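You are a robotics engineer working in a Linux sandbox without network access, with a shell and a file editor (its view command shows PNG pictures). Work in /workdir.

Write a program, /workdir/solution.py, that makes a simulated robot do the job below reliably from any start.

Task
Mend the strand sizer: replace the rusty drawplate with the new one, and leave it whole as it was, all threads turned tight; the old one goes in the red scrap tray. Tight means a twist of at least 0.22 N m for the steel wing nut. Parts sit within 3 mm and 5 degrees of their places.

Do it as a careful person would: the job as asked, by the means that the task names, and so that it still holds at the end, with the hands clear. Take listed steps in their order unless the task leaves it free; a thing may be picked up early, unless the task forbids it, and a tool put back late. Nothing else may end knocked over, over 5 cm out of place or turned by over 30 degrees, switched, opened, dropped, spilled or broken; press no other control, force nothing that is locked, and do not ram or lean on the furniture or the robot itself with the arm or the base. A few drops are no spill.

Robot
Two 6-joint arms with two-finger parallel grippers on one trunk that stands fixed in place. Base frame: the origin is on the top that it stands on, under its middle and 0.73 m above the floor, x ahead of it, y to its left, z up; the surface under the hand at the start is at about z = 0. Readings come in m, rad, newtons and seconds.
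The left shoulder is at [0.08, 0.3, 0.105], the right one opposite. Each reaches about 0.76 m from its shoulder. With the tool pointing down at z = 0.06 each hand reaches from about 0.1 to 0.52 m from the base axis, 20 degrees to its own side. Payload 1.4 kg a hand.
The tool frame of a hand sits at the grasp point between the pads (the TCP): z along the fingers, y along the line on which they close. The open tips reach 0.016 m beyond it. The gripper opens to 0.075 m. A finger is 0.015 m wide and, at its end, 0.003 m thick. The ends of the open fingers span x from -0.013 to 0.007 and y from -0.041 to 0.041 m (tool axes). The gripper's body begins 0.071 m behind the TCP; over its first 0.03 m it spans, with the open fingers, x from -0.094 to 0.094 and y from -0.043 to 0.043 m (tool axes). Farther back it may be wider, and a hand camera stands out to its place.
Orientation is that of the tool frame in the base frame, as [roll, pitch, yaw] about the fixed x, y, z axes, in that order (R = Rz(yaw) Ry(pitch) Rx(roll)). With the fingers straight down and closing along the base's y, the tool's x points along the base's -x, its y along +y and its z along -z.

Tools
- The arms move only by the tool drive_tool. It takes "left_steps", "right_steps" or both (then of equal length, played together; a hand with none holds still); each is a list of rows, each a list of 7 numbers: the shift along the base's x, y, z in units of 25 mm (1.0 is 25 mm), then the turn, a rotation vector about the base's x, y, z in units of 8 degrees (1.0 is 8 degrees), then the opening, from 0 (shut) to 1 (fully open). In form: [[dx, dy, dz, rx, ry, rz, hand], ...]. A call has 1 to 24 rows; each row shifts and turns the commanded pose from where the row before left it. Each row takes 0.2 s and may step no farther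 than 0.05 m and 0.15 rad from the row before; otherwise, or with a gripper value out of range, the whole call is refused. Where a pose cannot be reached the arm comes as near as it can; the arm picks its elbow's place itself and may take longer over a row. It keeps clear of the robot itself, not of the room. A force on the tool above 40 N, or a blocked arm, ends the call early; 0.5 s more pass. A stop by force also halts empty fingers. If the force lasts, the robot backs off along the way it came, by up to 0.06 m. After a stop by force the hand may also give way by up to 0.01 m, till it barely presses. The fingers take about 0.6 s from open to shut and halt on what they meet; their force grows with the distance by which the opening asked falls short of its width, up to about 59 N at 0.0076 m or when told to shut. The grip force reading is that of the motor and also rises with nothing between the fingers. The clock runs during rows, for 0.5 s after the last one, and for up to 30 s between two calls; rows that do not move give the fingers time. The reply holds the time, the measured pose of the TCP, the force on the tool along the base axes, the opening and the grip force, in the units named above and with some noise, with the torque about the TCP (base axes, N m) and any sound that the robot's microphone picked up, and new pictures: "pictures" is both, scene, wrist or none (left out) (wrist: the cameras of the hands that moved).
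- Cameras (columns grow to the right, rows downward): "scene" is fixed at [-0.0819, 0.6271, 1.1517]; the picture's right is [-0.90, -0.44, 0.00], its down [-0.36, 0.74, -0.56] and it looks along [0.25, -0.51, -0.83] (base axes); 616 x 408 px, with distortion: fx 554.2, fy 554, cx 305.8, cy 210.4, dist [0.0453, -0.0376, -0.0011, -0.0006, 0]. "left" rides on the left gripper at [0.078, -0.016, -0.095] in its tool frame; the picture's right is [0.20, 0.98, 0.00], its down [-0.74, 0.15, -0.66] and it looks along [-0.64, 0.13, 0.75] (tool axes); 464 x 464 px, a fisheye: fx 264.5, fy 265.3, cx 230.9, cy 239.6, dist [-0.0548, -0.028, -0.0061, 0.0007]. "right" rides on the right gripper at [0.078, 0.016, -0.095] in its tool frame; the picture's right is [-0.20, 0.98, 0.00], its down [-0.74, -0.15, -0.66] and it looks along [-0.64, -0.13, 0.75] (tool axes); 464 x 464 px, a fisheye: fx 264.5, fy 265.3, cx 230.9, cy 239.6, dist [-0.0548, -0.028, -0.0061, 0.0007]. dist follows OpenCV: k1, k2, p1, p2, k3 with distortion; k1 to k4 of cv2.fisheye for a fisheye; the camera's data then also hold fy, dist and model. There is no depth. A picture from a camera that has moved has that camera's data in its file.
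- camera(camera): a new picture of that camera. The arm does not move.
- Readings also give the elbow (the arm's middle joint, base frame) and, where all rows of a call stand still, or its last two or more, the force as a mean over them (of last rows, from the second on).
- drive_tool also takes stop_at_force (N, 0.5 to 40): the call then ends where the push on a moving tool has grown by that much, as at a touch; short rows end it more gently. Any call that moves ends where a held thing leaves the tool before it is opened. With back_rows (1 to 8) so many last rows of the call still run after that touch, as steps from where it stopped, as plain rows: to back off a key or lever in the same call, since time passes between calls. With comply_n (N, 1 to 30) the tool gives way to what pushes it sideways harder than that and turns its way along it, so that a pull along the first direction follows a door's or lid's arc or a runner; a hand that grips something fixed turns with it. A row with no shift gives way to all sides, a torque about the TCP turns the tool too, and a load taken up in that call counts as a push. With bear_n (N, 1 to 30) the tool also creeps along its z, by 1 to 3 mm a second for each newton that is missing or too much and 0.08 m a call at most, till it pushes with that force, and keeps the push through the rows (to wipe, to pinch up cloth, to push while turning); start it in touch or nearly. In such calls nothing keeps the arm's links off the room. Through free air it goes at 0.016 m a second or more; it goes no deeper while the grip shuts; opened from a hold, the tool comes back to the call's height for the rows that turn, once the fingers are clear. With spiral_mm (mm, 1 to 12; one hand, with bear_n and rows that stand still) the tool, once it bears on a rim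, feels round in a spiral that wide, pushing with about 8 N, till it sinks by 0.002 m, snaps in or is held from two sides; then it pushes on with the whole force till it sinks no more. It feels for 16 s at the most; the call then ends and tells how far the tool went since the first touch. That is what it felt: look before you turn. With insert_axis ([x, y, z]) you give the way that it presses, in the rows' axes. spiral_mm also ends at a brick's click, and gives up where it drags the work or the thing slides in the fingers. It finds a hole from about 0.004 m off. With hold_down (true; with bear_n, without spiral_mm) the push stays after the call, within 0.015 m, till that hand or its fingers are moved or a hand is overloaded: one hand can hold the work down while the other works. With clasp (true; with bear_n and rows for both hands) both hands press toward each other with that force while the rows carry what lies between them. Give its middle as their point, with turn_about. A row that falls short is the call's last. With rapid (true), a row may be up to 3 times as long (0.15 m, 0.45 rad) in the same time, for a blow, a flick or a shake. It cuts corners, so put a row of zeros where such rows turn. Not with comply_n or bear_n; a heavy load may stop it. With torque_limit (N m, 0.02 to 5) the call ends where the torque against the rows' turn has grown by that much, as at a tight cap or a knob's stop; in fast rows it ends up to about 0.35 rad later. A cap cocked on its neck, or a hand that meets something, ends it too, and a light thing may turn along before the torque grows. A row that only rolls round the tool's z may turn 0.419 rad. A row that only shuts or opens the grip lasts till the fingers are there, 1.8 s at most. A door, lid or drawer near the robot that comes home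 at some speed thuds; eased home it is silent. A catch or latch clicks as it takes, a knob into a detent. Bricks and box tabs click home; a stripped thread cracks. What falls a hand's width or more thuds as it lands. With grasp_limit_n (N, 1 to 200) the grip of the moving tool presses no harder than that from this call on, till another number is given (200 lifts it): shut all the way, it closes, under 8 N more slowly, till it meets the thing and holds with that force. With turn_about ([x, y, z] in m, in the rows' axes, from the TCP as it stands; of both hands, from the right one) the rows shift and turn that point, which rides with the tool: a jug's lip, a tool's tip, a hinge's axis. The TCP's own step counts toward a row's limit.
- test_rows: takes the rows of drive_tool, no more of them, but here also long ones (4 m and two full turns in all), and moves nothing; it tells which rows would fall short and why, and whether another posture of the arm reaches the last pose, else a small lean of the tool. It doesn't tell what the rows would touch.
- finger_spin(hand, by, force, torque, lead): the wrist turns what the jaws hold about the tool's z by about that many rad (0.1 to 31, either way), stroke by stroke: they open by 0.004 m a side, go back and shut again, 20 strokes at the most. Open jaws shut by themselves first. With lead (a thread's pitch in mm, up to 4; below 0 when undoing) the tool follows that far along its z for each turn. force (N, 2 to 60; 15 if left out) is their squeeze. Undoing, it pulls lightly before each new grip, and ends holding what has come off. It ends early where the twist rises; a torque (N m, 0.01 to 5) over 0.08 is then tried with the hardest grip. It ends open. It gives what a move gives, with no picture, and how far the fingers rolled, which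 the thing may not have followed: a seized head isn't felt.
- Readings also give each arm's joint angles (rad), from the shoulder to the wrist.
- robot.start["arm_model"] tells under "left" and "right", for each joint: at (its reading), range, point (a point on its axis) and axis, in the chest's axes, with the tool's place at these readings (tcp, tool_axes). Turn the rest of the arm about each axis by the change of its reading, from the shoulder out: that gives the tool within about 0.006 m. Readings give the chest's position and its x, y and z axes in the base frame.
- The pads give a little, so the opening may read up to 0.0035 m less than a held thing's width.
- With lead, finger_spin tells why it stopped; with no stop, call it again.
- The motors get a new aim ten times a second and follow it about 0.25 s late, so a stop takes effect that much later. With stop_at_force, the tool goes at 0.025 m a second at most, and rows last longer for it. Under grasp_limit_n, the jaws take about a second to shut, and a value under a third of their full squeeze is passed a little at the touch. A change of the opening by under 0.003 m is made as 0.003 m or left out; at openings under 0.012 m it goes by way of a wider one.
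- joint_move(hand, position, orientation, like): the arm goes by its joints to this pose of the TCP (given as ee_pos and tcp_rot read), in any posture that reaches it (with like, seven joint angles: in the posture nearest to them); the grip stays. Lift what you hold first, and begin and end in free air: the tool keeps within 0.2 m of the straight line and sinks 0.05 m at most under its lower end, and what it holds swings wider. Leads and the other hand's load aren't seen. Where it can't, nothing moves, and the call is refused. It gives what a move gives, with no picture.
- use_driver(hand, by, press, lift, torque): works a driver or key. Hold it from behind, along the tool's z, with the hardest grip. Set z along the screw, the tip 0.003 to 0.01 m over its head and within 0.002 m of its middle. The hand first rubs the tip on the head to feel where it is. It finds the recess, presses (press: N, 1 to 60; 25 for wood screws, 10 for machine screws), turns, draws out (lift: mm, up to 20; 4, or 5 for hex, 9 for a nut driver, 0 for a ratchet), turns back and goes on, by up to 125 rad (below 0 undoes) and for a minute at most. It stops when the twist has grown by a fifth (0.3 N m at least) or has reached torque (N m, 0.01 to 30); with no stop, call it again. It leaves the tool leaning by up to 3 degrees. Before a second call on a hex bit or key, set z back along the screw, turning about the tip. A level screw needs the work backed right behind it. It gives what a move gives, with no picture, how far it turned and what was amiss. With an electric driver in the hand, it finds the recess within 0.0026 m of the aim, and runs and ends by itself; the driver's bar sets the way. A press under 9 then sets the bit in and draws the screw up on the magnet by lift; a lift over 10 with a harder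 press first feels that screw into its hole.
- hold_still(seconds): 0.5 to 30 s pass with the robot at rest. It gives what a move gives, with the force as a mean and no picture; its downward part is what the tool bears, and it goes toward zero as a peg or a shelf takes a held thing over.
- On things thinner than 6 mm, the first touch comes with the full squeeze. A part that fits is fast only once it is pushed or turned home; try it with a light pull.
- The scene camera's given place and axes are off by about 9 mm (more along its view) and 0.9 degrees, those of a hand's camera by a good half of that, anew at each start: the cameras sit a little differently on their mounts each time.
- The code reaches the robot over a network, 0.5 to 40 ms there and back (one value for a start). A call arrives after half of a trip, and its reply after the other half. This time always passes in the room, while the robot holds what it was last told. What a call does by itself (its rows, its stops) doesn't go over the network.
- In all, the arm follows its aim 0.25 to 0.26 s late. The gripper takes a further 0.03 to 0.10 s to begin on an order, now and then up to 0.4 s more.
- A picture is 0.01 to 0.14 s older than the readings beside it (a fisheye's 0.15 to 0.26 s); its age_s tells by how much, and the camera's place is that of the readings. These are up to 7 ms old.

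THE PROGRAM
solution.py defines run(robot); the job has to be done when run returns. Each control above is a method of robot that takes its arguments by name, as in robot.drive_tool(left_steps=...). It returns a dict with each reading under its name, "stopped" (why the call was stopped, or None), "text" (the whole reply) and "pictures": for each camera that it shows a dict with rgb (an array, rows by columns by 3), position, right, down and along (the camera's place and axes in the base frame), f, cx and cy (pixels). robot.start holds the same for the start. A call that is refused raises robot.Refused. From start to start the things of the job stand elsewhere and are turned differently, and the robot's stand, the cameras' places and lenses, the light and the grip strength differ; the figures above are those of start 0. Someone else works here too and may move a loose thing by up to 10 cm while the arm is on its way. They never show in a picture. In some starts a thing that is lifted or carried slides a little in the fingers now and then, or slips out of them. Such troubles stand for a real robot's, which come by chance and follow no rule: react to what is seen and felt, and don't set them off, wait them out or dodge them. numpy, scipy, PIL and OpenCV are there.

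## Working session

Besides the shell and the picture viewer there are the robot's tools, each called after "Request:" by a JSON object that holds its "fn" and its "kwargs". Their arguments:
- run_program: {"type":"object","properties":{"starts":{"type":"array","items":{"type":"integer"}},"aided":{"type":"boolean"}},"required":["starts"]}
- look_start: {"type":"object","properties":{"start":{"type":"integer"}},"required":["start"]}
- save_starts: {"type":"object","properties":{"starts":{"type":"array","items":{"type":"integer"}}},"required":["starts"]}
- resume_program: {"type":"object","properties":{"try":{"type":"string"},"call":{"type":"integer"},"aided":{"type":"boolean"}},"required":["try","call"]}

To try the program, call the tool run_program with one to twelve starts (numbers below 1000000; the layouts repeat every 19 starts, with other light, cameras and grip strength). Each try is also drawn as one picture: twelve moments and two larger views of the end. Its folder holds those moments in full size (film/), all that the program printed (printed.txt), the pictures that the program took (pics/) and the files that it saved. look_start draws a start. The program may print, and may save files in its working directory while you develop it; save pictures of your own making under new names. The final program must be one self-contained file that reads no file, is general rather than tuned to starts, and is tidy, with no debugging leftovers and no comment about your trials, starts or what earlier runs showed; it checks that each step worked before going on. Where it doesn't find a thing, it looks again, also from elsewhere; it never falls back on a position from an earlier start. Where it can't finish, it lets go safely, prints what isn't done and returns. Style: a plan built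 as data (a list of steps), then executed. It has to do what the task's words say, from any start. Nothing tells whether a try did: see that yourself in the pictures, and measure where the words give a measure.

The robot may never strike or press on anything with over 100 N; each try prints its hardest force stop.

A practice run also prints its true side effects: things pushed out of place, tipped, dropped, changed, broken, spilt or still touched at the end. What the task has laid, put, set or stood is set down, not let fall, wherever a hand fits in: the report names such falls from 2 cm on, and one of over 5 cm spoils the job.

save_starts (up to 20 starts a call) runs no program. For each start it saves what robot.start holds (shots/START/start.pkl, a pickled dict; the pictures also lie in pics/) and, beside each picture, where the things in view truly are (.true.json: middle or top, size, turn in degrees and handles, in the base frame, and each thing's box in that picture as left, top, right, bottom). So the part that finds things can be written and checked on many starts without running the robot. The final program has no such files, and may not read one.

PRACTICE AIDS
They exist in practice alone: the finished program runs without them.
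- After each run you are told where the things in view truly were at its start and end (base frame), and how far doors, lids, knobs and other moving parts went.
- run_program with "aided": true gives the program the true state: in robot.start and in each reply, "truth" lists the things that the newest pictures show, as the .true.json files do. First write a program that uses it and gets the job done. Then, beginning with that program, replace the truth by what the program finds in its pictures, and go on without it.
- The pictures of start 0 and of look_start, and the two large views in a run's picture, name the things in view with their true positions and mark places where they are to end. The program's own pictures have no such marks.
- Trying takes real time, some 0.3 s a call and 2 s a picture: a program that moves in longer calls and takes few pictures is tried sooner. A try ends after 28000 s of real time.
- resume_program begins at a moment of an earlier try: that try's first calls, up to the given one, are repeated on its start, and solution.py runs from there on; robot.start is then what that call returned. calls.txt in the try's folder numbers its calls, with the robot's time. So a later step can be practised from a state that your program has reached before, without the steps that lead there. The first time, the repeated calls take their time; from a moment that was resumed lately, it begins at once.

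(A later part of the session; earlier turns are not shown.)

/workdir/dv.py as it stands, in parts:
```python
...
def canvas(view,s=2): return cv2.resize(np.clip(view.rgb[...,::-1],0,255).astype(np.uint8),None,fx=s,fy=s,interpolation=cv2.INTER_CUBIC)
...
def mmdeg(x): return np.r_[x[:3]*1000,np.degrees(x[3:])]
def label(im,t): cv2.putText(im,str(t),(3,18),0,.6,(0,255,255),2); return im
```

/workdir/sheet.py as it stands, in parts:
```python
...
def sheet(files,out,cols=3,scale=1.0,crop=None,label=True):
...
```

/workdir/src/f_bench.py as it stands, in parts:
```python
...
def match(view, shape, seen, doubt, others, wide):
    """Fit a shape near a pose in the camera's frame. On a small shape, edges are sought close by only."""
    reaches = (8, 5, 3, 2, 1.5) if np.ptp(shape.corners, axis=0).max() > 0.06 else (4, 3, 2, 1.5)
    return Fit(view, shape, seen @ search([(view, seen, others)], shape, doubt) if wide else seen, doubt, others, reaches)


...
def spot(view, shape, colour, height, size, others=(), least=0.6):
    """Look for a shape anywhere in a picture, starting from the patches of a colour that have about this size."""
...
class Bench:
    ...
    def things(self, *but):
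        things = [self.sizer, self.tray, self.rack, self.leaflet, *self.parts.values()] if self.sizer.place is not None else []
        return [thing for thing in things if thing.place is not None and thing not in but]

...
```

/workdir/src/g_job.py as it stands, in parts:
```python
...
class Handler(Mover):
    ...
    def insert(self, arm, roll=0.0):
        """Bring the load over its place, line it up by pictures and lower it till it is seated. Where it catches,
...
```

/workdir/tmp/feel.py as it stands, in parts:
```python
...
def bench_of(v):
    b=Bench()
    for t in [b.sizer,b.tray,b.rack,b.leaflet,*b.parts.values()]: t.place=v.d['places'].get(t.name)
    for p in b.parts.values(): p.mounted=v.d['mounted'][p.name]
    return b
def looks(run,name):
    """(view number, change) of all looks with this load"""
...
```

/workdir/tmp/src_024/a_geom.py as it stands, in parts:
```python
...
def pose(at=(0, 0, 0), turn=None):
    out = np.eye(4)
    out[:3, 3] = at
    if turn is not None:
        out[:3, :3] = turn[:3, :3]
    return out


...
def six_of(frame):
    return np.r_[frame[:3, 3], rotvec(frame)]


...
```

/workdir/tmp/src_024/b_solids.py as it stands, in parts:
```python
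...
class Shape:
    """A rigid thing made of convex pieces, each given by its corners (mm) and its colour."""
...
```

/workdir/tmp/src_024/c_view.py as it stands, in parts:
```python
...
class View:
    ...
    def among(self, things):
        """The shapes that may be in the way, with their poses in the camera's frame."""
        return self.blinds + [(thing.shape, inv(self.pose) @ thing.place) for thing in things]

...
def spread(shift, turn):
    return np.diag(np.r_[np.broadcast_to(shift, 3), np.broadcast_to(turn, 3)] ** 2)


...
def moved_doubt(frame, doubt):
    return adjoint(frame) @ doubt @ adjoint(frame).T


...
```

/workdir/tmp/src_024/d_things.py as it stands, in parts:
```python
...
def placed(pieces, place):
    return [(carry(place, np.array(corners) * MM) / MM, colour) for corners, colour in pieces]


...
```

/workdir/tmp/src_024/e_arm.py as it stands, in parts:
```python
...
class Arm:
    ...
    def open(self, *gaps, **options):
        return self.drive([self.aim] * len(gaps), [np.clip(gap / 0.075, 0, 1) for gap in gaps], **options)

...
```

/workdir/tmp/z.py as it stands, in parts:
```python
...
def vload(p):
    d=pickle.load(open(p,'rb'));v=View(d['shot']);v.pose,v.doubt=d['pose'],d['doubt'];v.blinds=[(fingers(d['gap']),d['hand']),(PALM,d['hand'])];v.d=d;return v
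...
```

View /workdir/tmp/a.png

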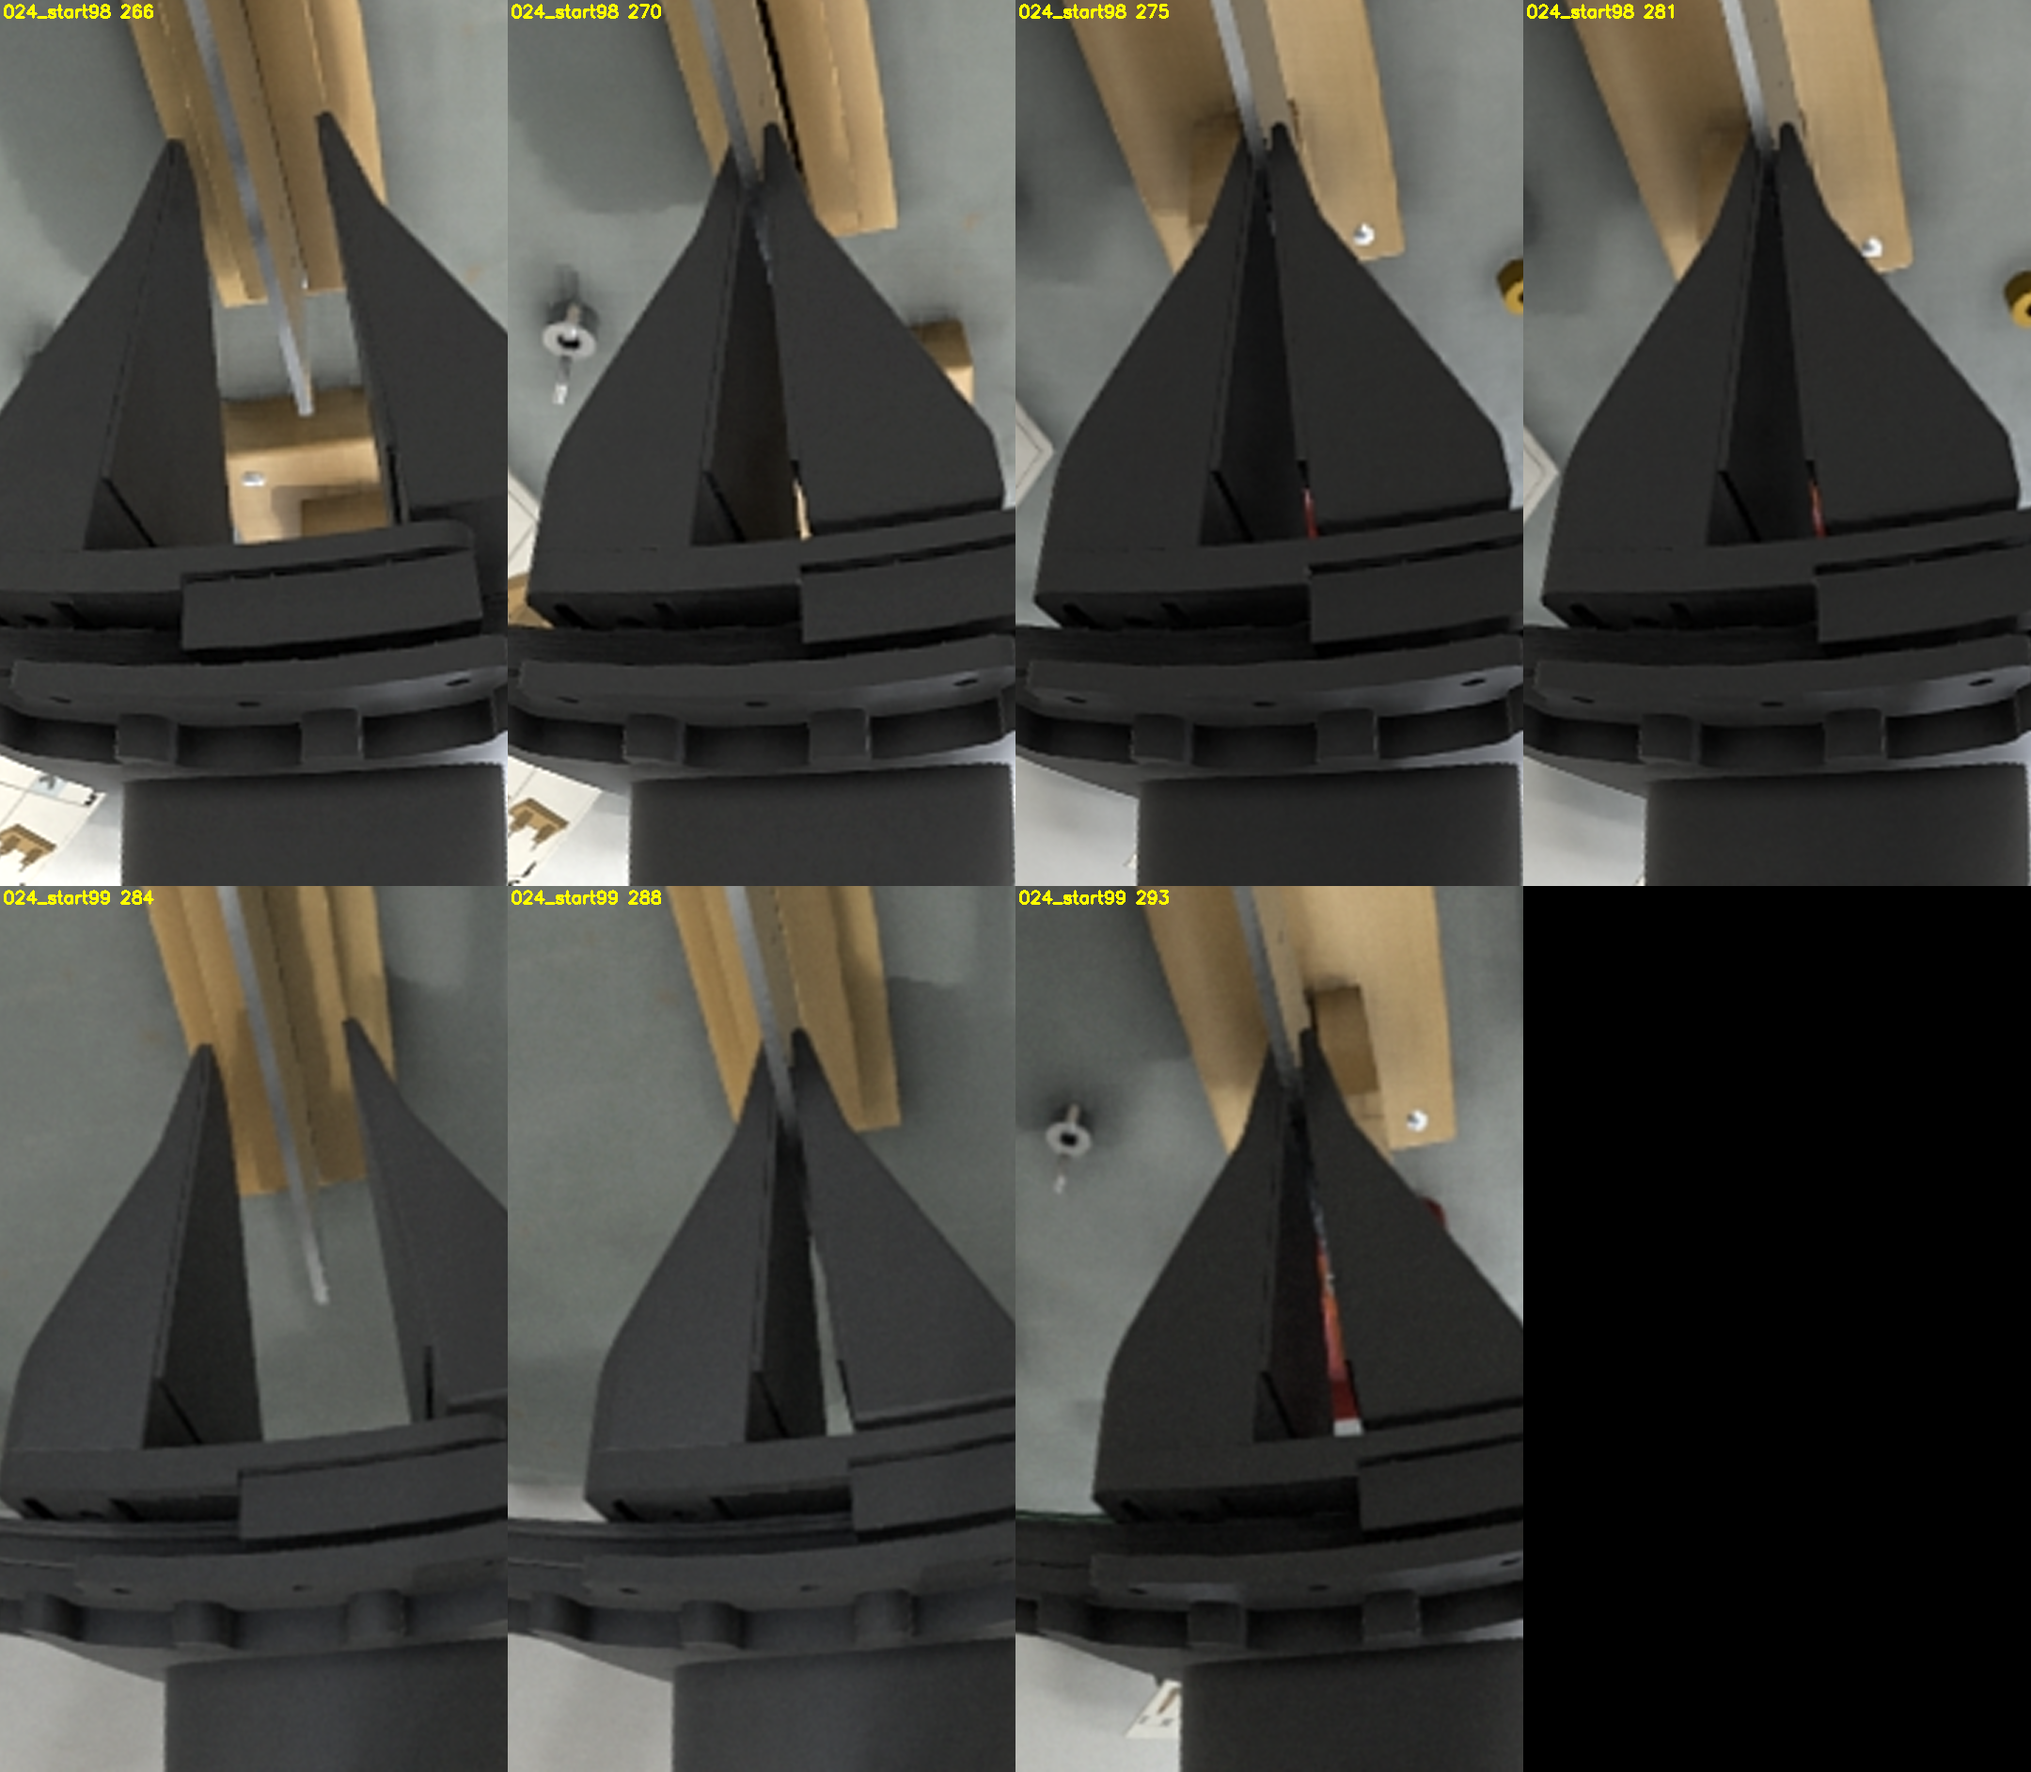

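```bash
cd /workdir && export OMP_NUM_THREADS=1 OPENBLAS_NUM_THREADS=1 && cat > tmp/pv.py <<'E'
import sys; sys.path.insert(0,'/workdir/tmp')
from feel import *
ims=[]
for run,n in [('024_start98',270),('024_start98',275),('024_start98',281),('024_start98',290),('024_start98',305),('024_start99',288),('024_start99',293),('024_start99',295),('024_start99',305),('024_start99',314),('024_start91',292),('024_start91',300)]:
    try: v=vload(f'runs/{run}/views/{n:04d}.pkl')
    except Exception as e: print(run,n,e);continue
    im=canvas(v,3)[3*40:3*250,3*150:3*260]
    ims.append(label(np.ascontiguousarray(im),f'{run[-2:]} {n}'))
sheet(ims,'tmp/a.png',6)
E
ls runs/024_start98/views | tr '\n' ' ' | grep -o '027[0-9].*033[0-9]';ls runs/024_start99/views | tr '\n' ' ' | grep -o '0288.*033[0-9]'; python3 tmp/pv.py
```

```text
0270.pkl 0275.pkl 0281.pkl 0290.pkl 0296.pkl 0304.pkl 0309.pkl 0315.pkl 0317.pkl 0321.pkl 0323.pkl 0332.pkl 0334
0288.pkl 0293.pkl 0295.pkl 0305.pkl 0307.pkl 0314.pkl 0316.pkl 0327.pkl 0329.pkl 0337
024_start98 305 [Errno 2] No such file or directory: 'runs/024_start98/views/0305.pkl'
```

View /workdir/tmp/a.png

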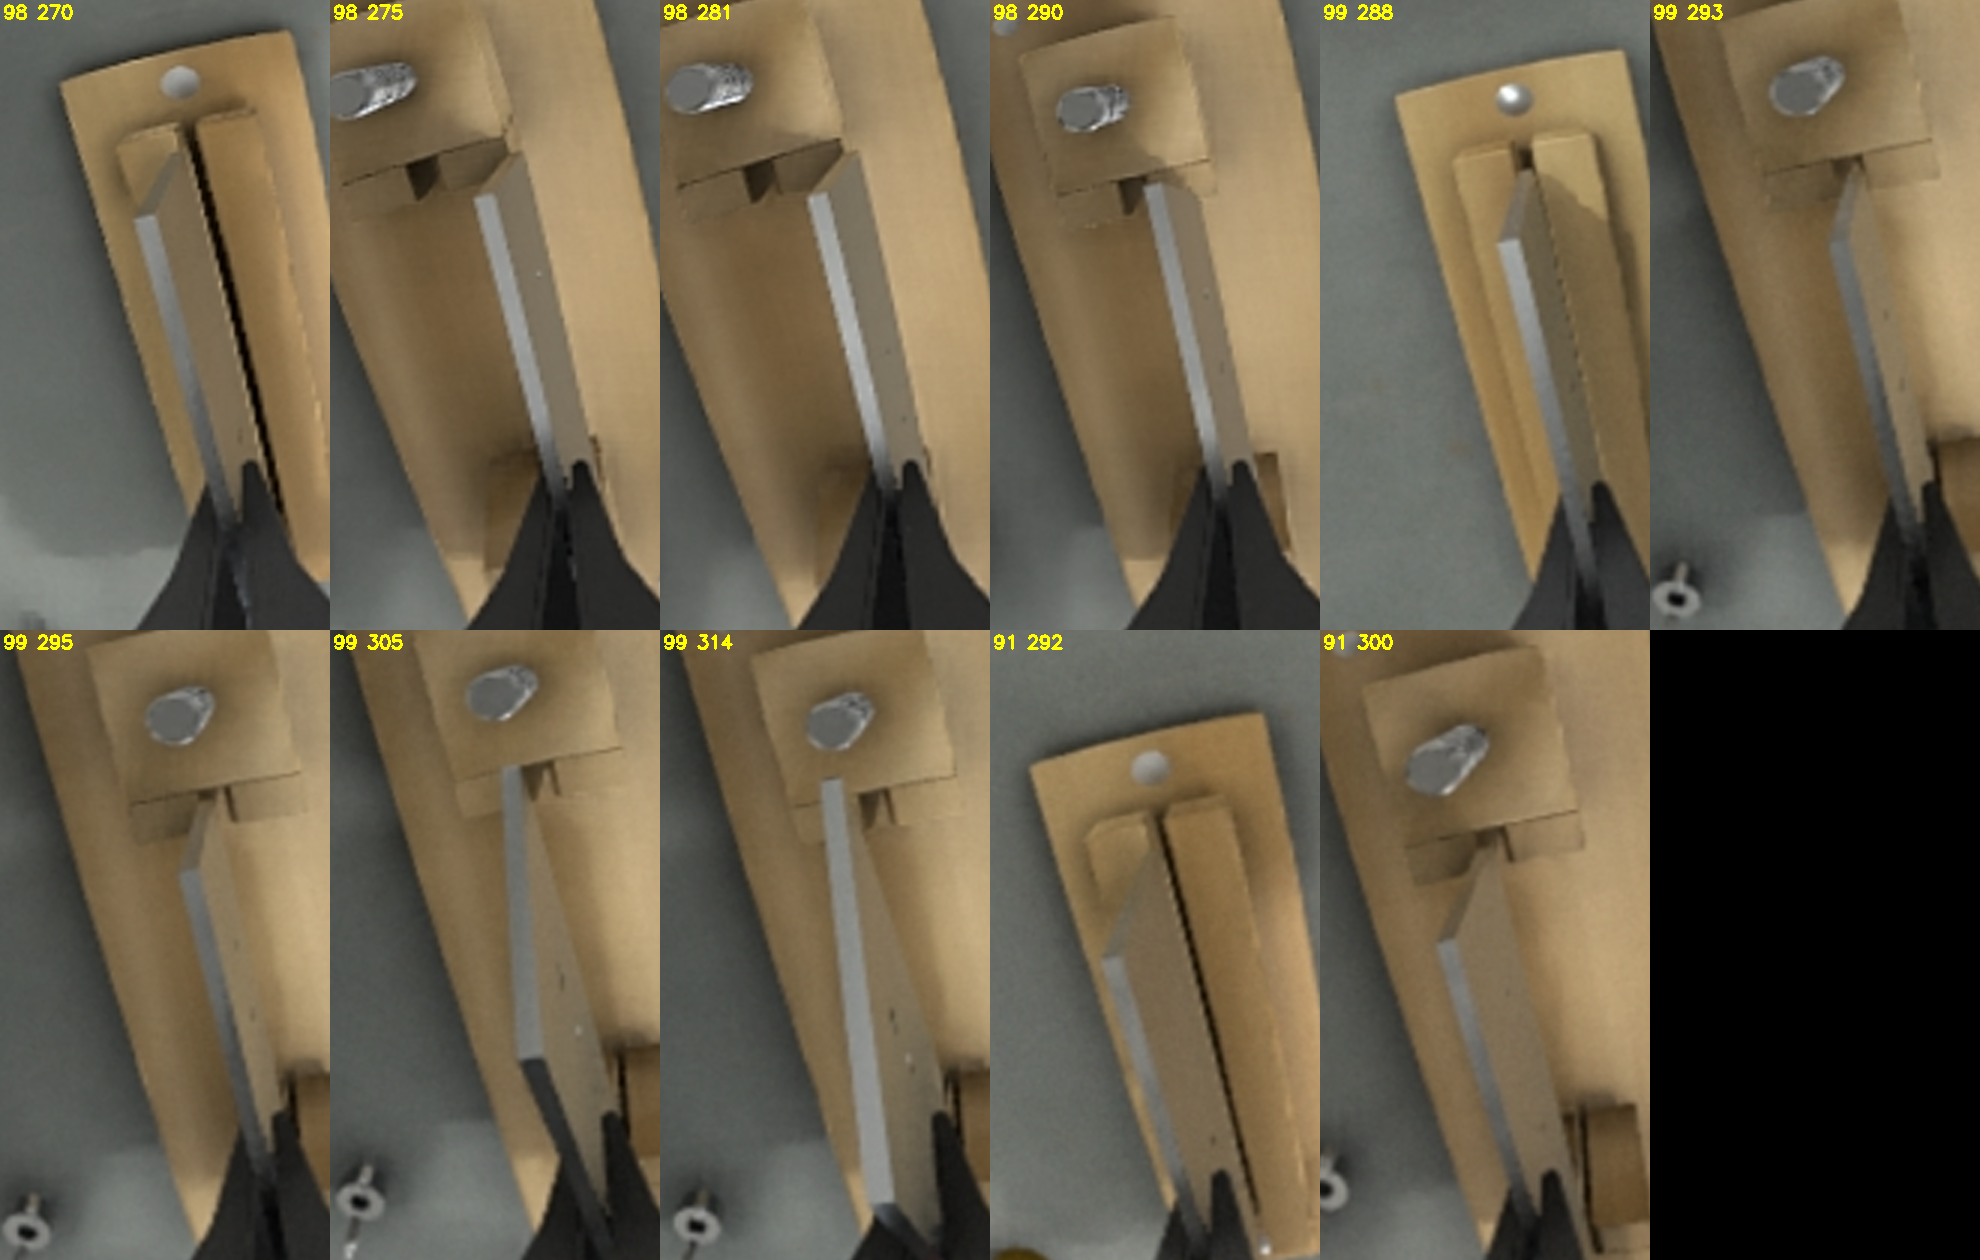

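```bash
cd /workdir && export OMP_NUM_THREADS=1 OPENBLAS_NUM_THREADS=1 && python3 -c "
import cv2,numpy as np
cv2.imwrite('tmp/a.png',np.hstack([cv2.imread(f'runs/024_start94/v{n:04d}.jpg') for n in (17,21)]))"; for d in runs/02[1-4]_*; do echo -n "$d "; sed -n '/== 0/,/== 1/p' $d/out.txt | grep '  find' | sed 's/  */ /g; s/\[ /[/' | awk '{printf "%s%s%s,%s ", substr($5,1,1),substr($6,1,1),$7,$8}'; echo; done
```

```text
runs/021_start38 tT[20.67,258.11 tT[19.1,259.43 tT[18.81,259.27 rT[0.63,-250.68 rT[-1.61,-251.18 rT[-0.88,-250.18 
runs/021_start39 tT[19.96,259.45 tT[19.61,259.82 tT[16.64,260.37 rT[0.14,-250.35 rT[-0.74,-250.41 rF[-0.74,-250.41 
runs/021_start40 tF, tT[19.57,260.75 tT[19.66,260.99 rT[-0.06,-251.28 rT[-0.73,-251.09 rT[-1.87,-249.68 
runs/021_start42 tT[23.61,258.85 tT[19.17,260.47 tT[19.43,260.14 rT[0.03,-251.02 rT[-0.47,-251.08 rT[-0.68,-250.78 
runs/021_start43 tT[20.35,259.14 tT[19.98,260.41 tT[19.34,259.97 rT[0.11,-250.92 rT[-0.35,-250.78 rT[-2.41,-249.79 
runs/021_start45 tT[20.19,258.05 tT[19.68,259.52 tT[18.5,259.47 rF, rT[-0.31,-249.88 rF[-0.31,-249.88 
runs/021_start46 tT[20.29,258.64 tT[19.82,259.45 tT[19.46,260.07 rT[0.58,-250.25 rT[255.44,76.34 rT[-1.18,-249.52 
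runs/021_start47 tF, tT[19.55,260.53 tT[19.54,260.47 rT[-0.06,-251.19 rT[-0.57,-250.85 rT[-1.85,-249.86 
runs/021_start48 tT[22.4,258.75 tT[19.73,260.01 tT[19.48,260.48 rT[0.3,-250.46 rT[-0.18,-250.35 rT[-0.42,-250.74 
runs/021_start49 tF, tT[19.39,258.47 tT[18.66,259.52 rF, rT[-0.67,-250.52 rT[0.05,-250.16 
runs/021_start51 tT[19.82,257.73 tT[19.95,258.64 tT[17.62,258.99 rF, rT[-0.98,-249.66 rF[-0.98,-249.66 
runs/021_start53 tT[21.18,257.03 tT[19.32,258.88 tT[17.09,258.72 rF, rT[-0.27,-250.45 rF[-0.27,-250.45 
runs/022_start57 
runs/022_start58 
runs/022_start59 
runs/022_start60 
runs/022_start61 
runs/022_start63 
runs/022_start64 
runs/022_start65 
runs/022_start68 
runs/022_start69 
runs/022_start70 
runs/022_start74 
runs/023_start76 tT[20.35,258.42 tT[19.1,259.56 tT[17.67,259.6 rT[0.62,-250.55 rT[-0.99,-251.44 rF[-0.99,-251.44 
runs/023_start77 tT[20.08,259.52 tT[19.42,259.82 tT[16.61,260.18 rT[0.36,-250.41 rT[-0.77,-251.13 rF[-0.77,-251.13 
runs/023_start78 tF, tT[19.68,260.36 tT[20.08,260.49 rT[0.12,-250.83 rT[-0.7,-250.71 rT[-2.48,-249.79 
runs/023_start79 tT[20.52,258.78 tT[18.81,259.96 tT[14.74,260.01 rT[0.21,-250.4 rT[-1.74,-249.96 rF[-1.74,-249.96 
runs/023_start80 tT[23.43,259.14 tT[19.31,260.31 tT[19.78,260.42 rT[-0.11,-251.01 rT[-0.71,-251.11 rT[-2.39,-249.87 
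runs/023_start81 tT[19.91,259.57 tT[17.61,260.26 tT[17.82,260.8 rT[0.16,-250.69 rT[-1.11,-251.06 rT[-1.99,-249.99 
runs/023_start82 tT[20.25,259.4 tT[19.17,259.97 tT[18.03,259.93 rT[0.19,-250.68 rT[-0.71,-251.35 rT[-1.39,-250.29 
runs/023_start83 tT[20.74,257.59 tT[19.65,259.08 tT[17.21,259.01 rF, rF, rF, rF, rF, rF, rF, rF, rT[-0.81,-249.8 
runs/023_start84 tT[22.21,259.59 tT[20.03,259.88 tT[19.14,259.9 rT[0.47,-250.52 rT[-0.32,-251.22 rT[-1.68,-252.13 
runs/023_start85 tF, tT[19.21,261.16 tT[19.56,261.01 rT[-0.3,-251.53 rT[-0.97,-250.97 rT[-2.16,-250.05 
runs/023_start86 tT[22.87,259.55 tT[19.87,259.42 tT[20.08,259.39 rT[0.28,-250.5 rT[-0.44,-250.63 rT[-1.4,-251.38 
runs/023_start87 tT[9.98,217.29 tT[20.65,258.11 tT[22.89,259.47 rF, rF, rT[-0.21,-249.1 
runs/024_start88 tT[19.82,258.94 tT[19.14,260.08 tT[18.07,260.16 rT[0.46,-250.47 rT[-0.79,-250.36 rT[-1.02,-250.16 
runs/024_start89 tF, tT[19.83,259.15 tT[14.31,259.33 rF, rT[-0.64,-250.32 rF[-0.64,-250.32 
runs/024_start90 tT[20.52,258.63 tT[18.36,260.28 tT[18.2,260.23 rT[0.44,-250.25 rT[-1.04,-250.52 rF[-1.04,-250.52 
runs/024_start91 tT[21.07,257.08 tT[19.95,259.4 tT[17.,259.53 rF, rT[-0.3,-249.85 rT[-0.01,-249.38 
runs/024_start92 tT[21.04,258.45 tT[18.42,259.53 tT[17.48,259.99 rT[-0.02,-250.59 rT[-1.58,-250.85 rF[-1.58,-250.85 
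runs/024_start93 tT[23.39,258.84 tT[19.82,260.35 tT[17.43,260.26 rT[0.02,-250.87 rT[-1.18,-250.65 rT[-0.7,-250.05 
runs/024_start94 tT[20.7,258.42 tT[18.13,259.76 tT[19.97,260.11 rT[0.47,-250.11 rT[-2.45,-250.25 rT[258.96,69.64 
runs/024_start95 tT[20.45,258.22 tF[20.45,258.22 tT[19.17,259.74 rT[0.39,-250.33 rT[-4.4,-250.23 rT[-2.34,-248.28 
runs/024_start96 tT[20.83,258.37 tT[19.69,259.49 tT[19.9,260.11 rT[-0.04,-250.5 rT[-0.41,-250.3 rF[-0.41,-250.3 
runs/024_start97 tF, tT[20.05,260.34 tT[19.81,260.4 rT[0.39,-251.01 rT[-0.55,-251.11 rT[-1.47,-249.78 
runs/024_start98 tT[20.08,257.77 tT[17.03,259.45 tT[14.82,259.97 rT[0.3,-250.47 rT[-1.1,-250.96 rF[-1.1,-250.96 
runs/024_start99 tT[23.28,259.09 tT[18.41,261.6 tT[18.45,260.95 rT[-0.05,-251.09 rT[-0.46,-251.07 rT[-1.27,-249.81 
```

View /workdir/tmp/a.png

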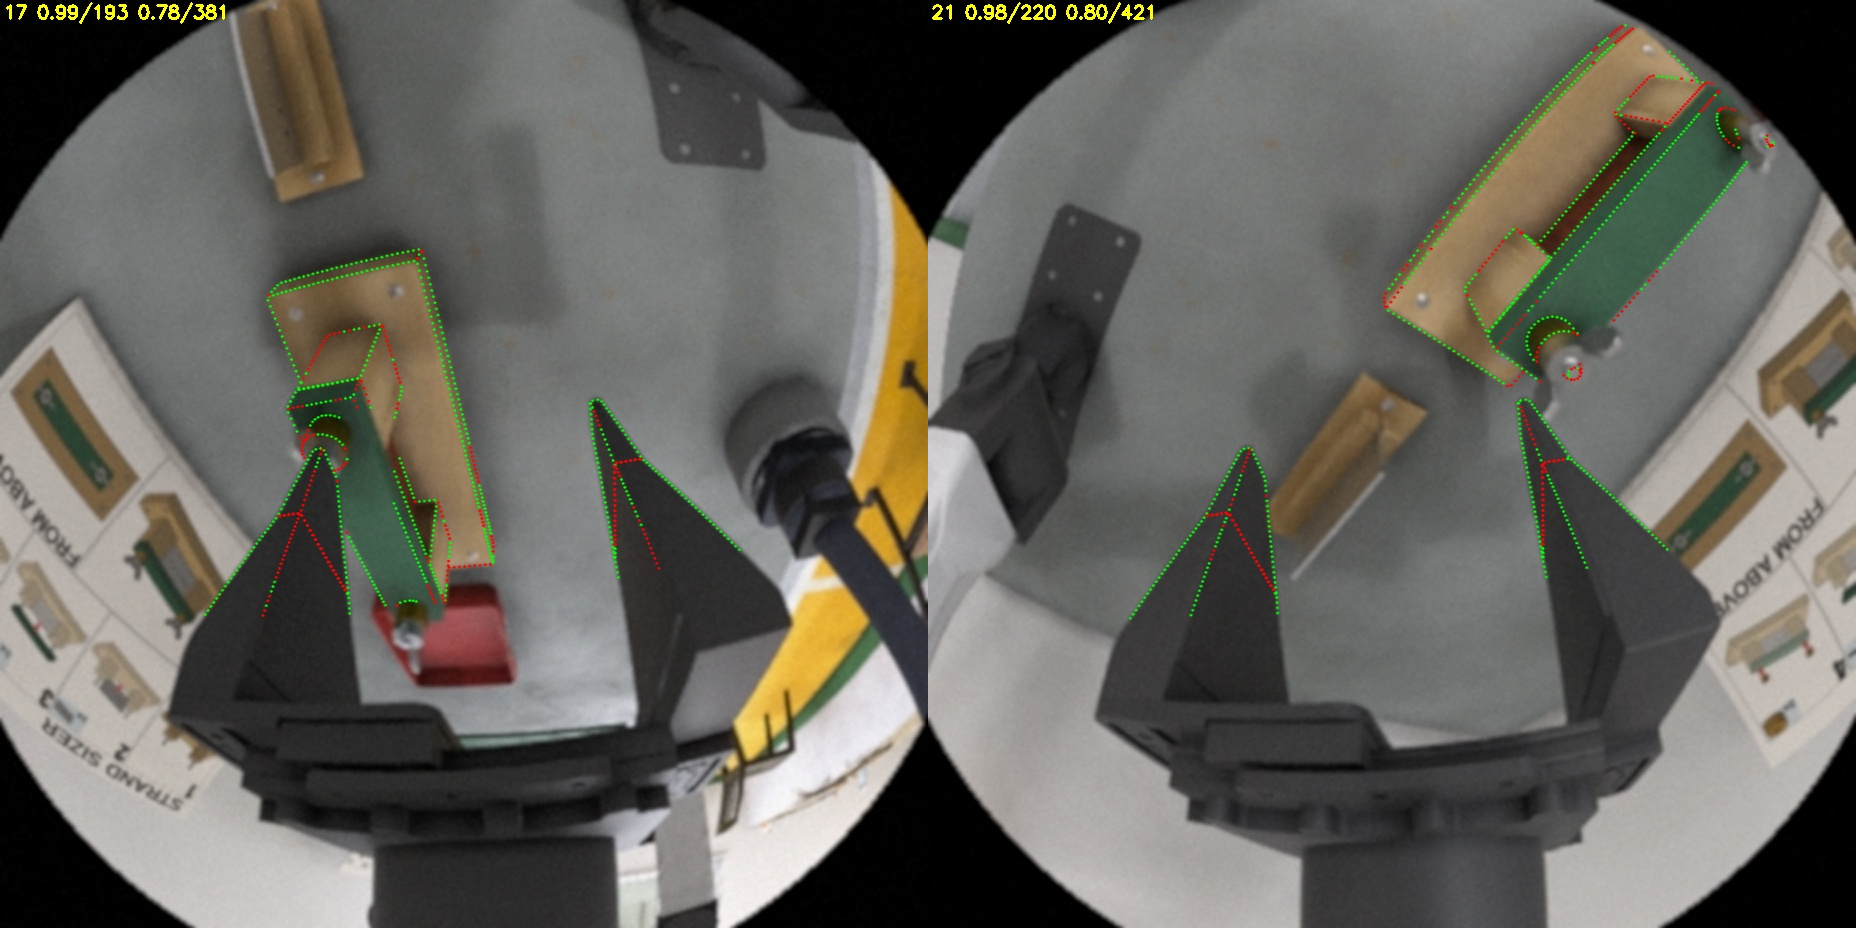

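```bash
cd /workdir && export OMP_NUM_THREADS=1 OPENBLAS_NUM_THREADS=1 && cat > tmp/rk.py <<'E'
import sys; sys.path.insert(0,'/workdir/tmp')
from feel import *
STRIP=NEW_PLATE_STANDING.pieces
shapes=[Shape(*RACK,*placed(NEW_PLATE,RACKED)),Shape(*RACK,*placed(STRIP,RACKED))]
for run in ['021_start45','021_start46','021_start51','023_start83','023_start87','024_start89','024_start94','024_start95','024_start98']:
    for f in sorted(glob.glob(f'runs/{run}/views/*.pkl'))[3:6]:
        v=vload(f);b=bench_of(v);out=f[9:]
        for sh in shapes:
            fit=spot(v,sh,'wood',.6*b.rack.size[2],np.sort(b.rack.size[:2]),b.things(b.rack,b.new,b.leaflet),least=.3)
            out+=f' | {fit.match:.2f} {fit.firm:.2f} {fit.count:3} {mmdeg(six_of(fit.found))[[0,1,2,5]].round(1)}' if fit else ' | none'
        print(out,flush=True)
E
timeout 500 python3 tmp/rk.py
```

```text
start45/views/0017.pkl | none | none
start45/views/0019.pkl | 0.72 0.33 263 [  -0.3 -249.9    0.1    0.2] | 0.78 0.23 350 [  -0.3 -250.    -0.     0.1]
start45/views/0021.pkl | 0.32 0.29  84 [250.2 138.2   1.2 -25. ] | none
start46/views/0017.pkl | 0.79 0.76 167 [   0.6 -250.2    0.4    0.1] | 1.00 0.99 242 [   0.7 -250.2    0.4    0.2]
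start46/views/0019.pkl | 1.00 1.00  17 [255.4  76.3  -0.2 -10.6] | 1.00 1.00  17 [255.4  76.3  -0.2 -10.6]
start46/views/0021.pkl | 0.67 0.30 213 [  -1.2 -249.5    0.1   -0.1] | 0.67 0.23 284 [  -1.1 -249.5    0.2    0.1]
start51/views/0017.pkl | 0.42 0.34 124 [242.8 -59.6   0.5  -3.7] | none
start51/views/0019.pkl | 0.85 0.37 251 [  -1.  -249.7    0.2   -0.2] | 0.79 0.28 317 [  -0.9 -249.7    0.2   -0.2]
start51/views/0021.pkl | none | none
start83/views/0017.pkl | none | none
start83/views/0019.pkl | 0.69 0.24 256 [  -0.7 -250.    -0.    -0. ] | 0.74 0.18 337 [  -0.6 -250.    -0.1    0. ]
start83/views/0021.pkl | none | 0.62 0.26 138 [224.8  -9.8  -1.3 -11.1]
start87/views/0017.pkl | 0.40 0.32 117 [ 212.7 -121.3   -0.4   -4.8] | none
start87/views/0019.pkl | 0.75 0.20 285 [  -1.4 -250.4    0.5   -0.2] | 0.81 0.27 339 [  -1.3 -250.4    0.4   -0.2]
start87/views/0021.pkl | 0.61 0.31 145 [  -0.2 -249.1   -0.1   -0. ] | 0.87 0.26 173 [  -0.2 -249.2   -0.2   -0. ]
start89/views/0018.pkl | 0.43 0.33 119 [243.3 -60.1   1.1  -3.8] | none
start89/views/0020.pkl | 0.81 0.36 251 [  -0.6 -250.3    0.6   -0.2] | 0.80 0.29 310 [  -0.5 -250.4    0.5   -0.1]
start89/views/0022.pkl | none | none
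start94/views/0017.pkl | 0.86 0.86 245 [   0.5 -250.1    0.4   -0. ] | 0.99 0.98 375 [   0.5 -250.1    0.3    0.1]
start94/views/0019.pkl | 0.87 0.80 238 [  -2.4 -250.2    0.7   -0.6] | 0.88 0.80 288 [  -1.6 -250.5   -0.4   -0.5]
start94/views/0021.pkl | 0.61 0.58 109 [259.   69.6   0.  -11.1] | 0.71 0.36 229 [  -3.9 -249.9   -0.    -0.5]
start95/views/0017.pkl | 0.88 0.85 247 [   0.4 -250.3    0.4    0.1] | 1.00 0.98 346 [   0.4 -250.3    0.4    0. ]
start95/views/0019.pkl | 0.91 0.91 322 [  -4.4 -250.2    0.7   -1. ] | 0.89 0.89 429 [  -4.3 -250.2    0.7   -1. ]
start95/views/0021.pkl | 0.91 0.88 176 [  -2.3 -248.3   -0.2   -0.6] | 0.88 0.77 198 [  -2.3 -248.2   -0.    -0.6]
start98/views/0017.pkl | 0.89 0.86 286 [   0.3 -250.5    0.6    0.1] | 1.00 0.98 385 [   0.3 -250.4    0.6    0.1]
start98/views/0019.pkl | 0.88 0.87 305 [  -1.1 -251.     0.6   -0.2] | 0.90 0.90 414 [  -1.  -251.     0.5   -0.2]
start98/views/0021.pkl | 0.73 0.30 168 [  -1.2 -250.4    0.2   -0.3] | 0.93 0.42 216 [  -1.1 -250.4    0.1   -0.3]
```

```bash
cd /workdir && export OMP_NUM_THREADS=1 OPENBLAS_NUM_THREADS=1 && cat > tmp/pf.py <<'E'
import sys; sys.path.insert(0,'/workdir/tmp')
from feel import *
np.set_printoptions(precision=1,suppress=True,linewidth=200)
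def doubt_of(held,along,down,swing,side,tip): 
    return moved_doubt(pose(turn=inv(held))@pose(held[:3,:3]@inv(held)[:3,3]*0),spread(np.array([along,side,down])*MM,np.array([tip,swing,tip])*DEG))
def doubt2(held,along,down,swing,side,tip):
    return moved_doubt(inv(held)@pose(EZ*.006),spread(np.array([along,side,down])*MM,np.array([tip,swing,tip])*DEG))
def data():
  for run in sorted(glob.glob('runs/02[134]_*')):
    L=open(run+'/out.txt').read()
    if '== 7' not in L: continue
    ls=list(looks(run[5:],'new plate'))[:7]
    if ls: yield run,ls
if __name__=='__main__':
 shape={'s':NEW_PLATE_STANDING,'f':Shape(*NEW_PLATE)}[sys.argv[1]]
 for run,ls in data():
    if len(sys.argv)>2 and run[-2:] not in sys.argv[2:]: continue
    print(run);held=None
    for n,change,felt in ls:
        v=vload(f'{run}/views/{n:04d}.pkl');b=bench_of(v);d=v.d;others=v.among(b.things())
        out=''
        if held is None:
            held=d['held']@inv(change)
            f=match(v,shape,d['hand']@held,doubt2(held,1,.3,.5,.6,.8),others,True);held=inv(d['hand'])@f.place;out=f'first {f.match:.2f} {f.firm:.2f} {f.count}'
        else:
            fs=[match(v,shape,d['hand']@held,doubt2(held,*x,.05,.08),others,k) for k,x in enumerate([(.3,.3,.3),(1.5,4,6)])]
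            for f in fs: out+=f'| {f.match:.2f} {f.firm:.2f} {f.count:3} {mmdeg(six_of(inv(held)@inv(d["hand"])@f.place))} '
            f=fs[1] if fs[1].count>fs[0].count*1.1 else fs[0];held=inv(d['hand'])@f.place
        P=d['pose']@d['hand']@held;mid=P[:3,3]+P[:3,2]*.0275
        t=[t for t in d['truth'] or [] if 'drawplate' in t['name'] and 'rust' not in t['name']]
        e=(mid-(np.array(t[0]['centre'])-d['origin']))*1000 if t and d['origin'] is not None else None
        print(f'  {n} err {e} tilt {t[0]["tilt"] if t else None}/{np.degrees(np.arccos(P[2,2])):.1f}',out,flush=True)
E
timeout 550 python3 tmp/pf.py s 43 45 46 80 85 87 89 92 93 95 98 99
```

```text
runs/021_start43
  258 err [-0.3  0.1  0. ] tilt 0/1.5 first 0.54 0.00 167
  263 err [-0.9 -0.6 -0.6] tilt 3/0.7 | 0.40 0.00  99 [ 0.  -0.   0.1 -0.  -0.   0. ] | 0.59 0.58 133 [ 0.  -1.4 -0.1 -1.5 -0.  -0. ] 
  267 err [ 0.5 -0.9 -0.2] tilt 1/1.4 | 0.58 0.59 140 [ 0.  0. -0.  0. -0.  0.] | 0.58 0.57 133 [ 0.1 -0.4 -1.9 -0.9 -0.  -0. ] 
runs/021_start45
  268 err [0.7 0.  0.6] tilt 0/0.1 first 0.70 0.65 170
  273 err [-0.6 -0.2  0.1] tilt 0/0.6 | 0.79 0.77 172 [-0.  0.  0. -0.  0.  0.] | 0.76 0.75 164 [-0.   0.2 -1.8 -0.1  0.   0. ] 
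  275 err [ 0.3  1.  -0.1] tilt 0/0.3 | 0.71 0.67 162 [-0.  0.  0. -0.  0.  0.] | 0.78 0.77 171 [-0.   0.4 -1.8 -0.   0.   0. ] 
runs/021_start46
  257 err [-0.1  1.1 -0. ] tilt 0/0.1 first 0.73 0.71 208
  262 err [ 0.8  0.1 -0.6] tilt 2/1.7 | 0.01 0.00  25 [-0. -0. -0. -0.  0.  0.] | 0.81 0.79 199 [ 0.   0.6 -7.   1.5  0.   0. ] 
  264 err [-0.4  0.7 -0.7] tilt 1/1.4 | 0.73 0.70 178 [-0. -0. -0.  0. -0. -0.] | 0.72 0.71 178 [ 0.  -0.5 -0.7 -0.5  0.   0. ] 
runs/023_start80
  283 err [-0.   0.4  1.2] tilt 0/0.5 first 0.66 0.66 190
  288 err [-1.4  1.5  1. ] tilt 2/2.0 | 0.51 0.49 127 [-0.   0.1 -0.1  0.   0.  -0. ] | 0.47 0.46 115 [-0.  -0.  -0.9 -0.2  0.1  0. ] 
  290 err [-0.9  1.2  0.8] tilt 1/1.3 | 0.47 0.45 129 [-0.   0.1 -0.   0.   0.  -0. ] | 0.45 0.42 121 [-0.  -0.1 -0.8 -0.3  0.   0. ] 
  301 err [0.  1.1 0.5] tilt 1/1.8 | 0.45 0.45 121 [-0.   0.1 -0.  -0.   0.  -0. ] | 0.48 0.47 116 [-0.  -2.2 -1.7 -2.3  0.   0. ] 
  303 err [0.2 0.5 0.3] tilt 1/1.2 | 0.45 0.44 115 [-0.  0. -0. -0.  0. -0.] | 0.45 0.44 104 [-0.  -1.9 -1.7 -1.9  0.   0.1] 
  308 err [0.7 0.9 0.9] tilt 1/1.7 | 0.47 0.45 142 [-0.  0.  0. -0.  0.  0.] | 0.48 0.46 142 [-0.  -0.3 -0.5 -0.4  0.   0. ] 
  312 err [ 0.3  0.3 -0.1] tilt 1/1.2 | 0.49 0.47 126 [-0.  0.  0.  0.  0.  0.] | 0.52 0.50 130 [-0.  -0.  -0.4 -0.1  0.1  0. ] 
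runs/023_start85
  485 err [-1.9  0.5 -0.4] tilt 0/0.4 first 0.68 0.00 139
  490 err [-1.8  1.2 -0.3] tilt 1/0.7 | 0.50 0.00  88 [ 0.  0.  0.  0.  0. -0.] | 0.52 0.00  92 [ 0.   0.5 -0.3 -0.3 -0.   0. ] 
  493 err [0.6 0.9 0.4] tilt 1/1.2 | 0.63 0.33 129 [ 0.  0.  0. -0. -0. -0.] | 0.70 0.49 135 [ 0.  -0.1 -0.6 -0.5 -0.   0. ] 
  502 err [ 0.4  0.4 -0.6] tilt 1/0.1 | 0.56 0.08 120 [ 0.  0.  0. -0. -0.  0.] | 0.75 0.73 142 [ 0.  -0.2 -0.9 -0.8 -0.   0. ] 
  505 err [ 0.3  1.  -0.8] tilt 1/0.3 | 0.59 0.08 122 [0. 0. 0. 0. 0. 0.] | 0.64 0.00 125 [ 0.   0.3 -0.   0.2 -0.   0. ] 
  514 err [ 0.5  0.5 -0.8] tilt 1/0.6 | 0.72 0.25 132 [ 0. -0.  0. -0.  0.  0.] | 0.78 0.25 139 [-0.   0.1 -0.3 -0.1  0.   0. ] 
  519 err [ 0.2  0.7 -1. ] tilt 1/0.4 | 0.64 0.00 127 [0. 0. 0. 0. 0. 0.] | 0.79 0.00 142 [ 0.   0.2 -0.5 -0.1  0.  -0. ] 
runs/023_start87
  261 err [-1.  -1.1  1.5] tilt 1/0.3 first 0.61 0.08 167
  266 err [0.1 0.  1.1] tilt 0/1.4 | 0.54 0.25 138 [-0.  0.  0. -0.  0.  0.] | 0.52 0.50 143 [-0.   0.6 -2.8 -1.   0.   0. ] 
  269 err [0.1 0.3 1.3] tilt 0/1.6 | 0.47 0.00 119 [-0.  0.  0. -0.  0.  0.] | 0.51 0.48 130 [-0.  -0.2 -3.4 -1.6  0.   0. ] 
runs/024_start89
  273 err [-0.1  0.3  2.1] tilt 0/0.1 first 0.65 0.59 165
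  278 err [-0.4  0.4 -0.3] tilt 0/0.3 | 0.63 0.59 141 [-0.   0.1 -0.   0.  -0.  -0. ] | 0.91 0.89 190 [ 0.   0.2 -1.4 -0.4  0.   0. ] 
  281 err [-0.   0.3 -0.4] tilt 1/0.6 | 0.80 0.78 187 [ 0. -0.  0. -0.  0.  0.] | 0.85 0.84 197 [ 0.   0.3 -0.1  0.2 -0.   0. ] 
runs/024_start92
  326 err [-2.4  2.9 -1.4] tilt 1/0.3 first 0.81 0.74 220
  331 err [ 1.2  1.6 -1. ] tilt 3/3.4 | 0.09 0.00  58 [-0.  0. -0.  0.  0. -0.] | 0.85 0.86 209 [ 0.   1.7 -5.8  1.5  0.   0. ] 
  337 err [ 1.4  1.4 -2. ] tilt 2/1.6 | 0.66 0.64 177 [ 0.  -0.1  0.  -0.  -0.   0. ] | 0.84 0.74 219 [ 0.  -0.6 -0.1 -0.5 -0.   0.1] 
  345 err [ 0.3  0.6 -3.4] tilt 2/1.9 | 0.87 0.74 224 [ 0.  0. -0.  0. -0. -0.] | 0.88 0.74 225 [ 0.1  0.3 -0.6  0.2 -0.   0.1] 
  348 err [ 1.2  1.6 -2.2] tilt 0/0.7 | 0.80 0.74 181 [-0.  0. -0.  0. -0. -0.] | 0.82 0.74 184 [ 0.  -0.9 -0.8 -0.8  0.   0. ] 
  353 err [ 0.5  1.5 -2.7] tilt 4/3.6 | 0.28 0.00  70 [ 0.  -0.   0.1 -0.   0.   0. ] | 0.91 0.74 198 [-0.  -2.7  0.6 -3.6  0.   0. ] 
  357 err [-0.3  0.9 -3.3] tilt 1/0.5 | 0.79 0.49 182 [ 0.  0.  0. -0. -0.  0.] | 0.84 0.49 193 [ 0.  -0.  -0.2 -0.2  0.   0. ] 
runs/024_start93
  283 err [-0.5 -0.1  0.1] tilt 0/0.2 first 0.79 0.74 195
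  288 err [-1.5  1.1 -0. ] tilt 1/0.6 | 0.81 0.49 191 [ 0. -0. -0. -0. -0.  0.] | 0.72 0.49 173 [-0.  -0.3 -1.  -0.5 -0.   0. ] 
  293 err [0.1 0.3 0.6] tilt 0/0.4 | 0.80 0.74 203 [ 0. -0.  0.  0.  0.  0.] | 0.89 0.74 212 [ 0.  -1.4 -1.5 -1.4  0.   0. ] 
  301 err [ 0.9  1.  -0.5] tilt 1/0.4 | 0.80 0.74 210 [ 0. -0.  0. -0.  0.  0.] | 0.67 0.49 175 [ 0.  -2.7 -0.7 -2.4  0.   0. ] 
  306 err [ 0.6  0.1 -0.1] tilt 1/0.3 | 0.79 0.49 196 [ 0. -0.  0. -0.  0.  0.] | 0.87 0.66 206 [ 0.  -0.1 -0.8 -0.2  0.   0. ] 
runs/024_start95
  296 err [-2.8  1.1 -0.9] tilt 0/1.3 first 0.56 0.57 167
  301 err [-2.5  0.3  0.5] tilt 2/1.4 | 0.58 0.54 136 [-0.   0.1 -0.   0.  -0.  -0. ] | 0.55 0.51 129 [-0.   0.1 -0.3  0.   0.   0. ] 
  303 err [-1.5 -0.6  1.3] tilt 1/0.7 | 0.56 0.52 124 [-0.  0. -0.  0. -0. -0.] | 0.79 0.74 181 [-0.  -1.7  0.3 -1.4  0.  -0. ] 
  313 err [-0.4 -0.8  0.1] tilt 0/2.1 | 0.73 0.69 172 [ 0. -0.  0. -0.  0.  0.] | 0.73 0.70 165 [-0.  -1.  -0.5 -0.9  0.  -0. ] 
  315 err [-0.7 -0.6  0.4] tilt 1/2.4 | 0.73 0.69 180 [ 0. -0.  0.  0.  0.  0.] | 0.67 0.67 163 [-0.   0.7 -1.   0.4  0.   0. ] 
runs/024_start98
  270 err [-1.   0.3  0.1] tilt 0/0.7 first 0.64 0.58 174
  275 err [-0.3  0.5 -1.5] tilt 4/4.3 | 0.01 0.00  39 [-0.  0. -0.  0.  0. -0.] | 0.92 0.90 206 [ 0.2  1.6 -9.7  2.  -0.   0. ] 
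  281 err [-0.2  1.3 -2.3] tilt 5/5.7 | 0.80 0.74 181 [-0.   0.  -0.1  0.1  0.  -0. ] | 0.91 0.90 206 [ 0.   2.5 -0.4  2.5  0.   0. ] 
  290 err [-8.7 -0.7 -2.6] tilt 12/12.1 | 0.36 0.00 102 [-0.  0. -0.  0. -0. -0.] | 0.94 0.91 215 [ 0.1  8.4  1.   9.9 -0.1  0.1] 
  296 err [-7.2 -0.4 -2.3] tilt 11/10.9 | 0.95 0.92 184 [ 0.  0. -0. -0. -0.  0.] | 0.96 0.92 190 [ 0.   0.2  1.2  0.1 -0.   0. ] 
  304 err [-0.8  0.4  0.8] tilt 11/12.6 | 0.93 0.88 178 [ 0.  -0.1  0.1 -0.1 -0.   0. ] | 0.94 0.89 203 [ 0.   1.5  2.4  1.5 -0.   0. ] 
  309 err [0.1 0.9 1.4] tilt 11/12.5 | 0.92 0.87 192 [-0.  0. -0.  0. -0.  0.] | 0.97 0.93 191 [ 0.  -0.5 -2.3 -0.4 -0.   0. ] 
runs/024_start99
  288 err [-1.   0.1 -1.9] tilt 0/0.4 first 0.65 0.57 176
  293 err [-1.3  1.3 -2.8] tilt 1/0.3 | 0.57 0.48 138 [ 0.  0.  0. -0.  0.  0.] | 0.83 0.33 186 [ 0.   0.2 -2.9 -0.4  0.  -0. ] 
  295 err [-0.3  0.8 -2.5] tilt 1/0.0 | 0.82 0.65 178 [-0.   0.1 -0.   0.  -0.  -0. ] | 0.89 0.89 188 [ 0.  -0.9 -0.9 -1.   0.   0. ] 
  305 err [ 0.5  2.7 -8.8] tilt 23/2.1 | 0.10 0.00  31 [ 0.  0. -0.  0. -0. -0.] | 0.16 0.00  52 [ 0.  -3.7 -1.1  0.4  0.   0. ] 
  307 err [ 0.9  2.3 -7.8] tilt 25/4.9 | 0.14 0.00  40 [-0. -0. -0. -0. -0.  0.] | 0.15 0.00  47 [-0.   1.8  0.1  4.4  0.   0.1] 
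  314 err [0.5 4.1 2.6] tilt 37/2.3 | 0.04 0.00  20 [-0.  0. -0.  0. -0.  0.] | 0.13 0.00  46 [-0.1  0.1 15.5 -2.3  0.   0. ] 
  316 err [-0.7  3.   4.6] tilt 37/3.1 | 0.11 0.00  43 [0. 0. 0. 0. 0. 0.] | 0.11 0.00  48 [-0.  -0.   2.1  1.  -0.   0. ] 
```

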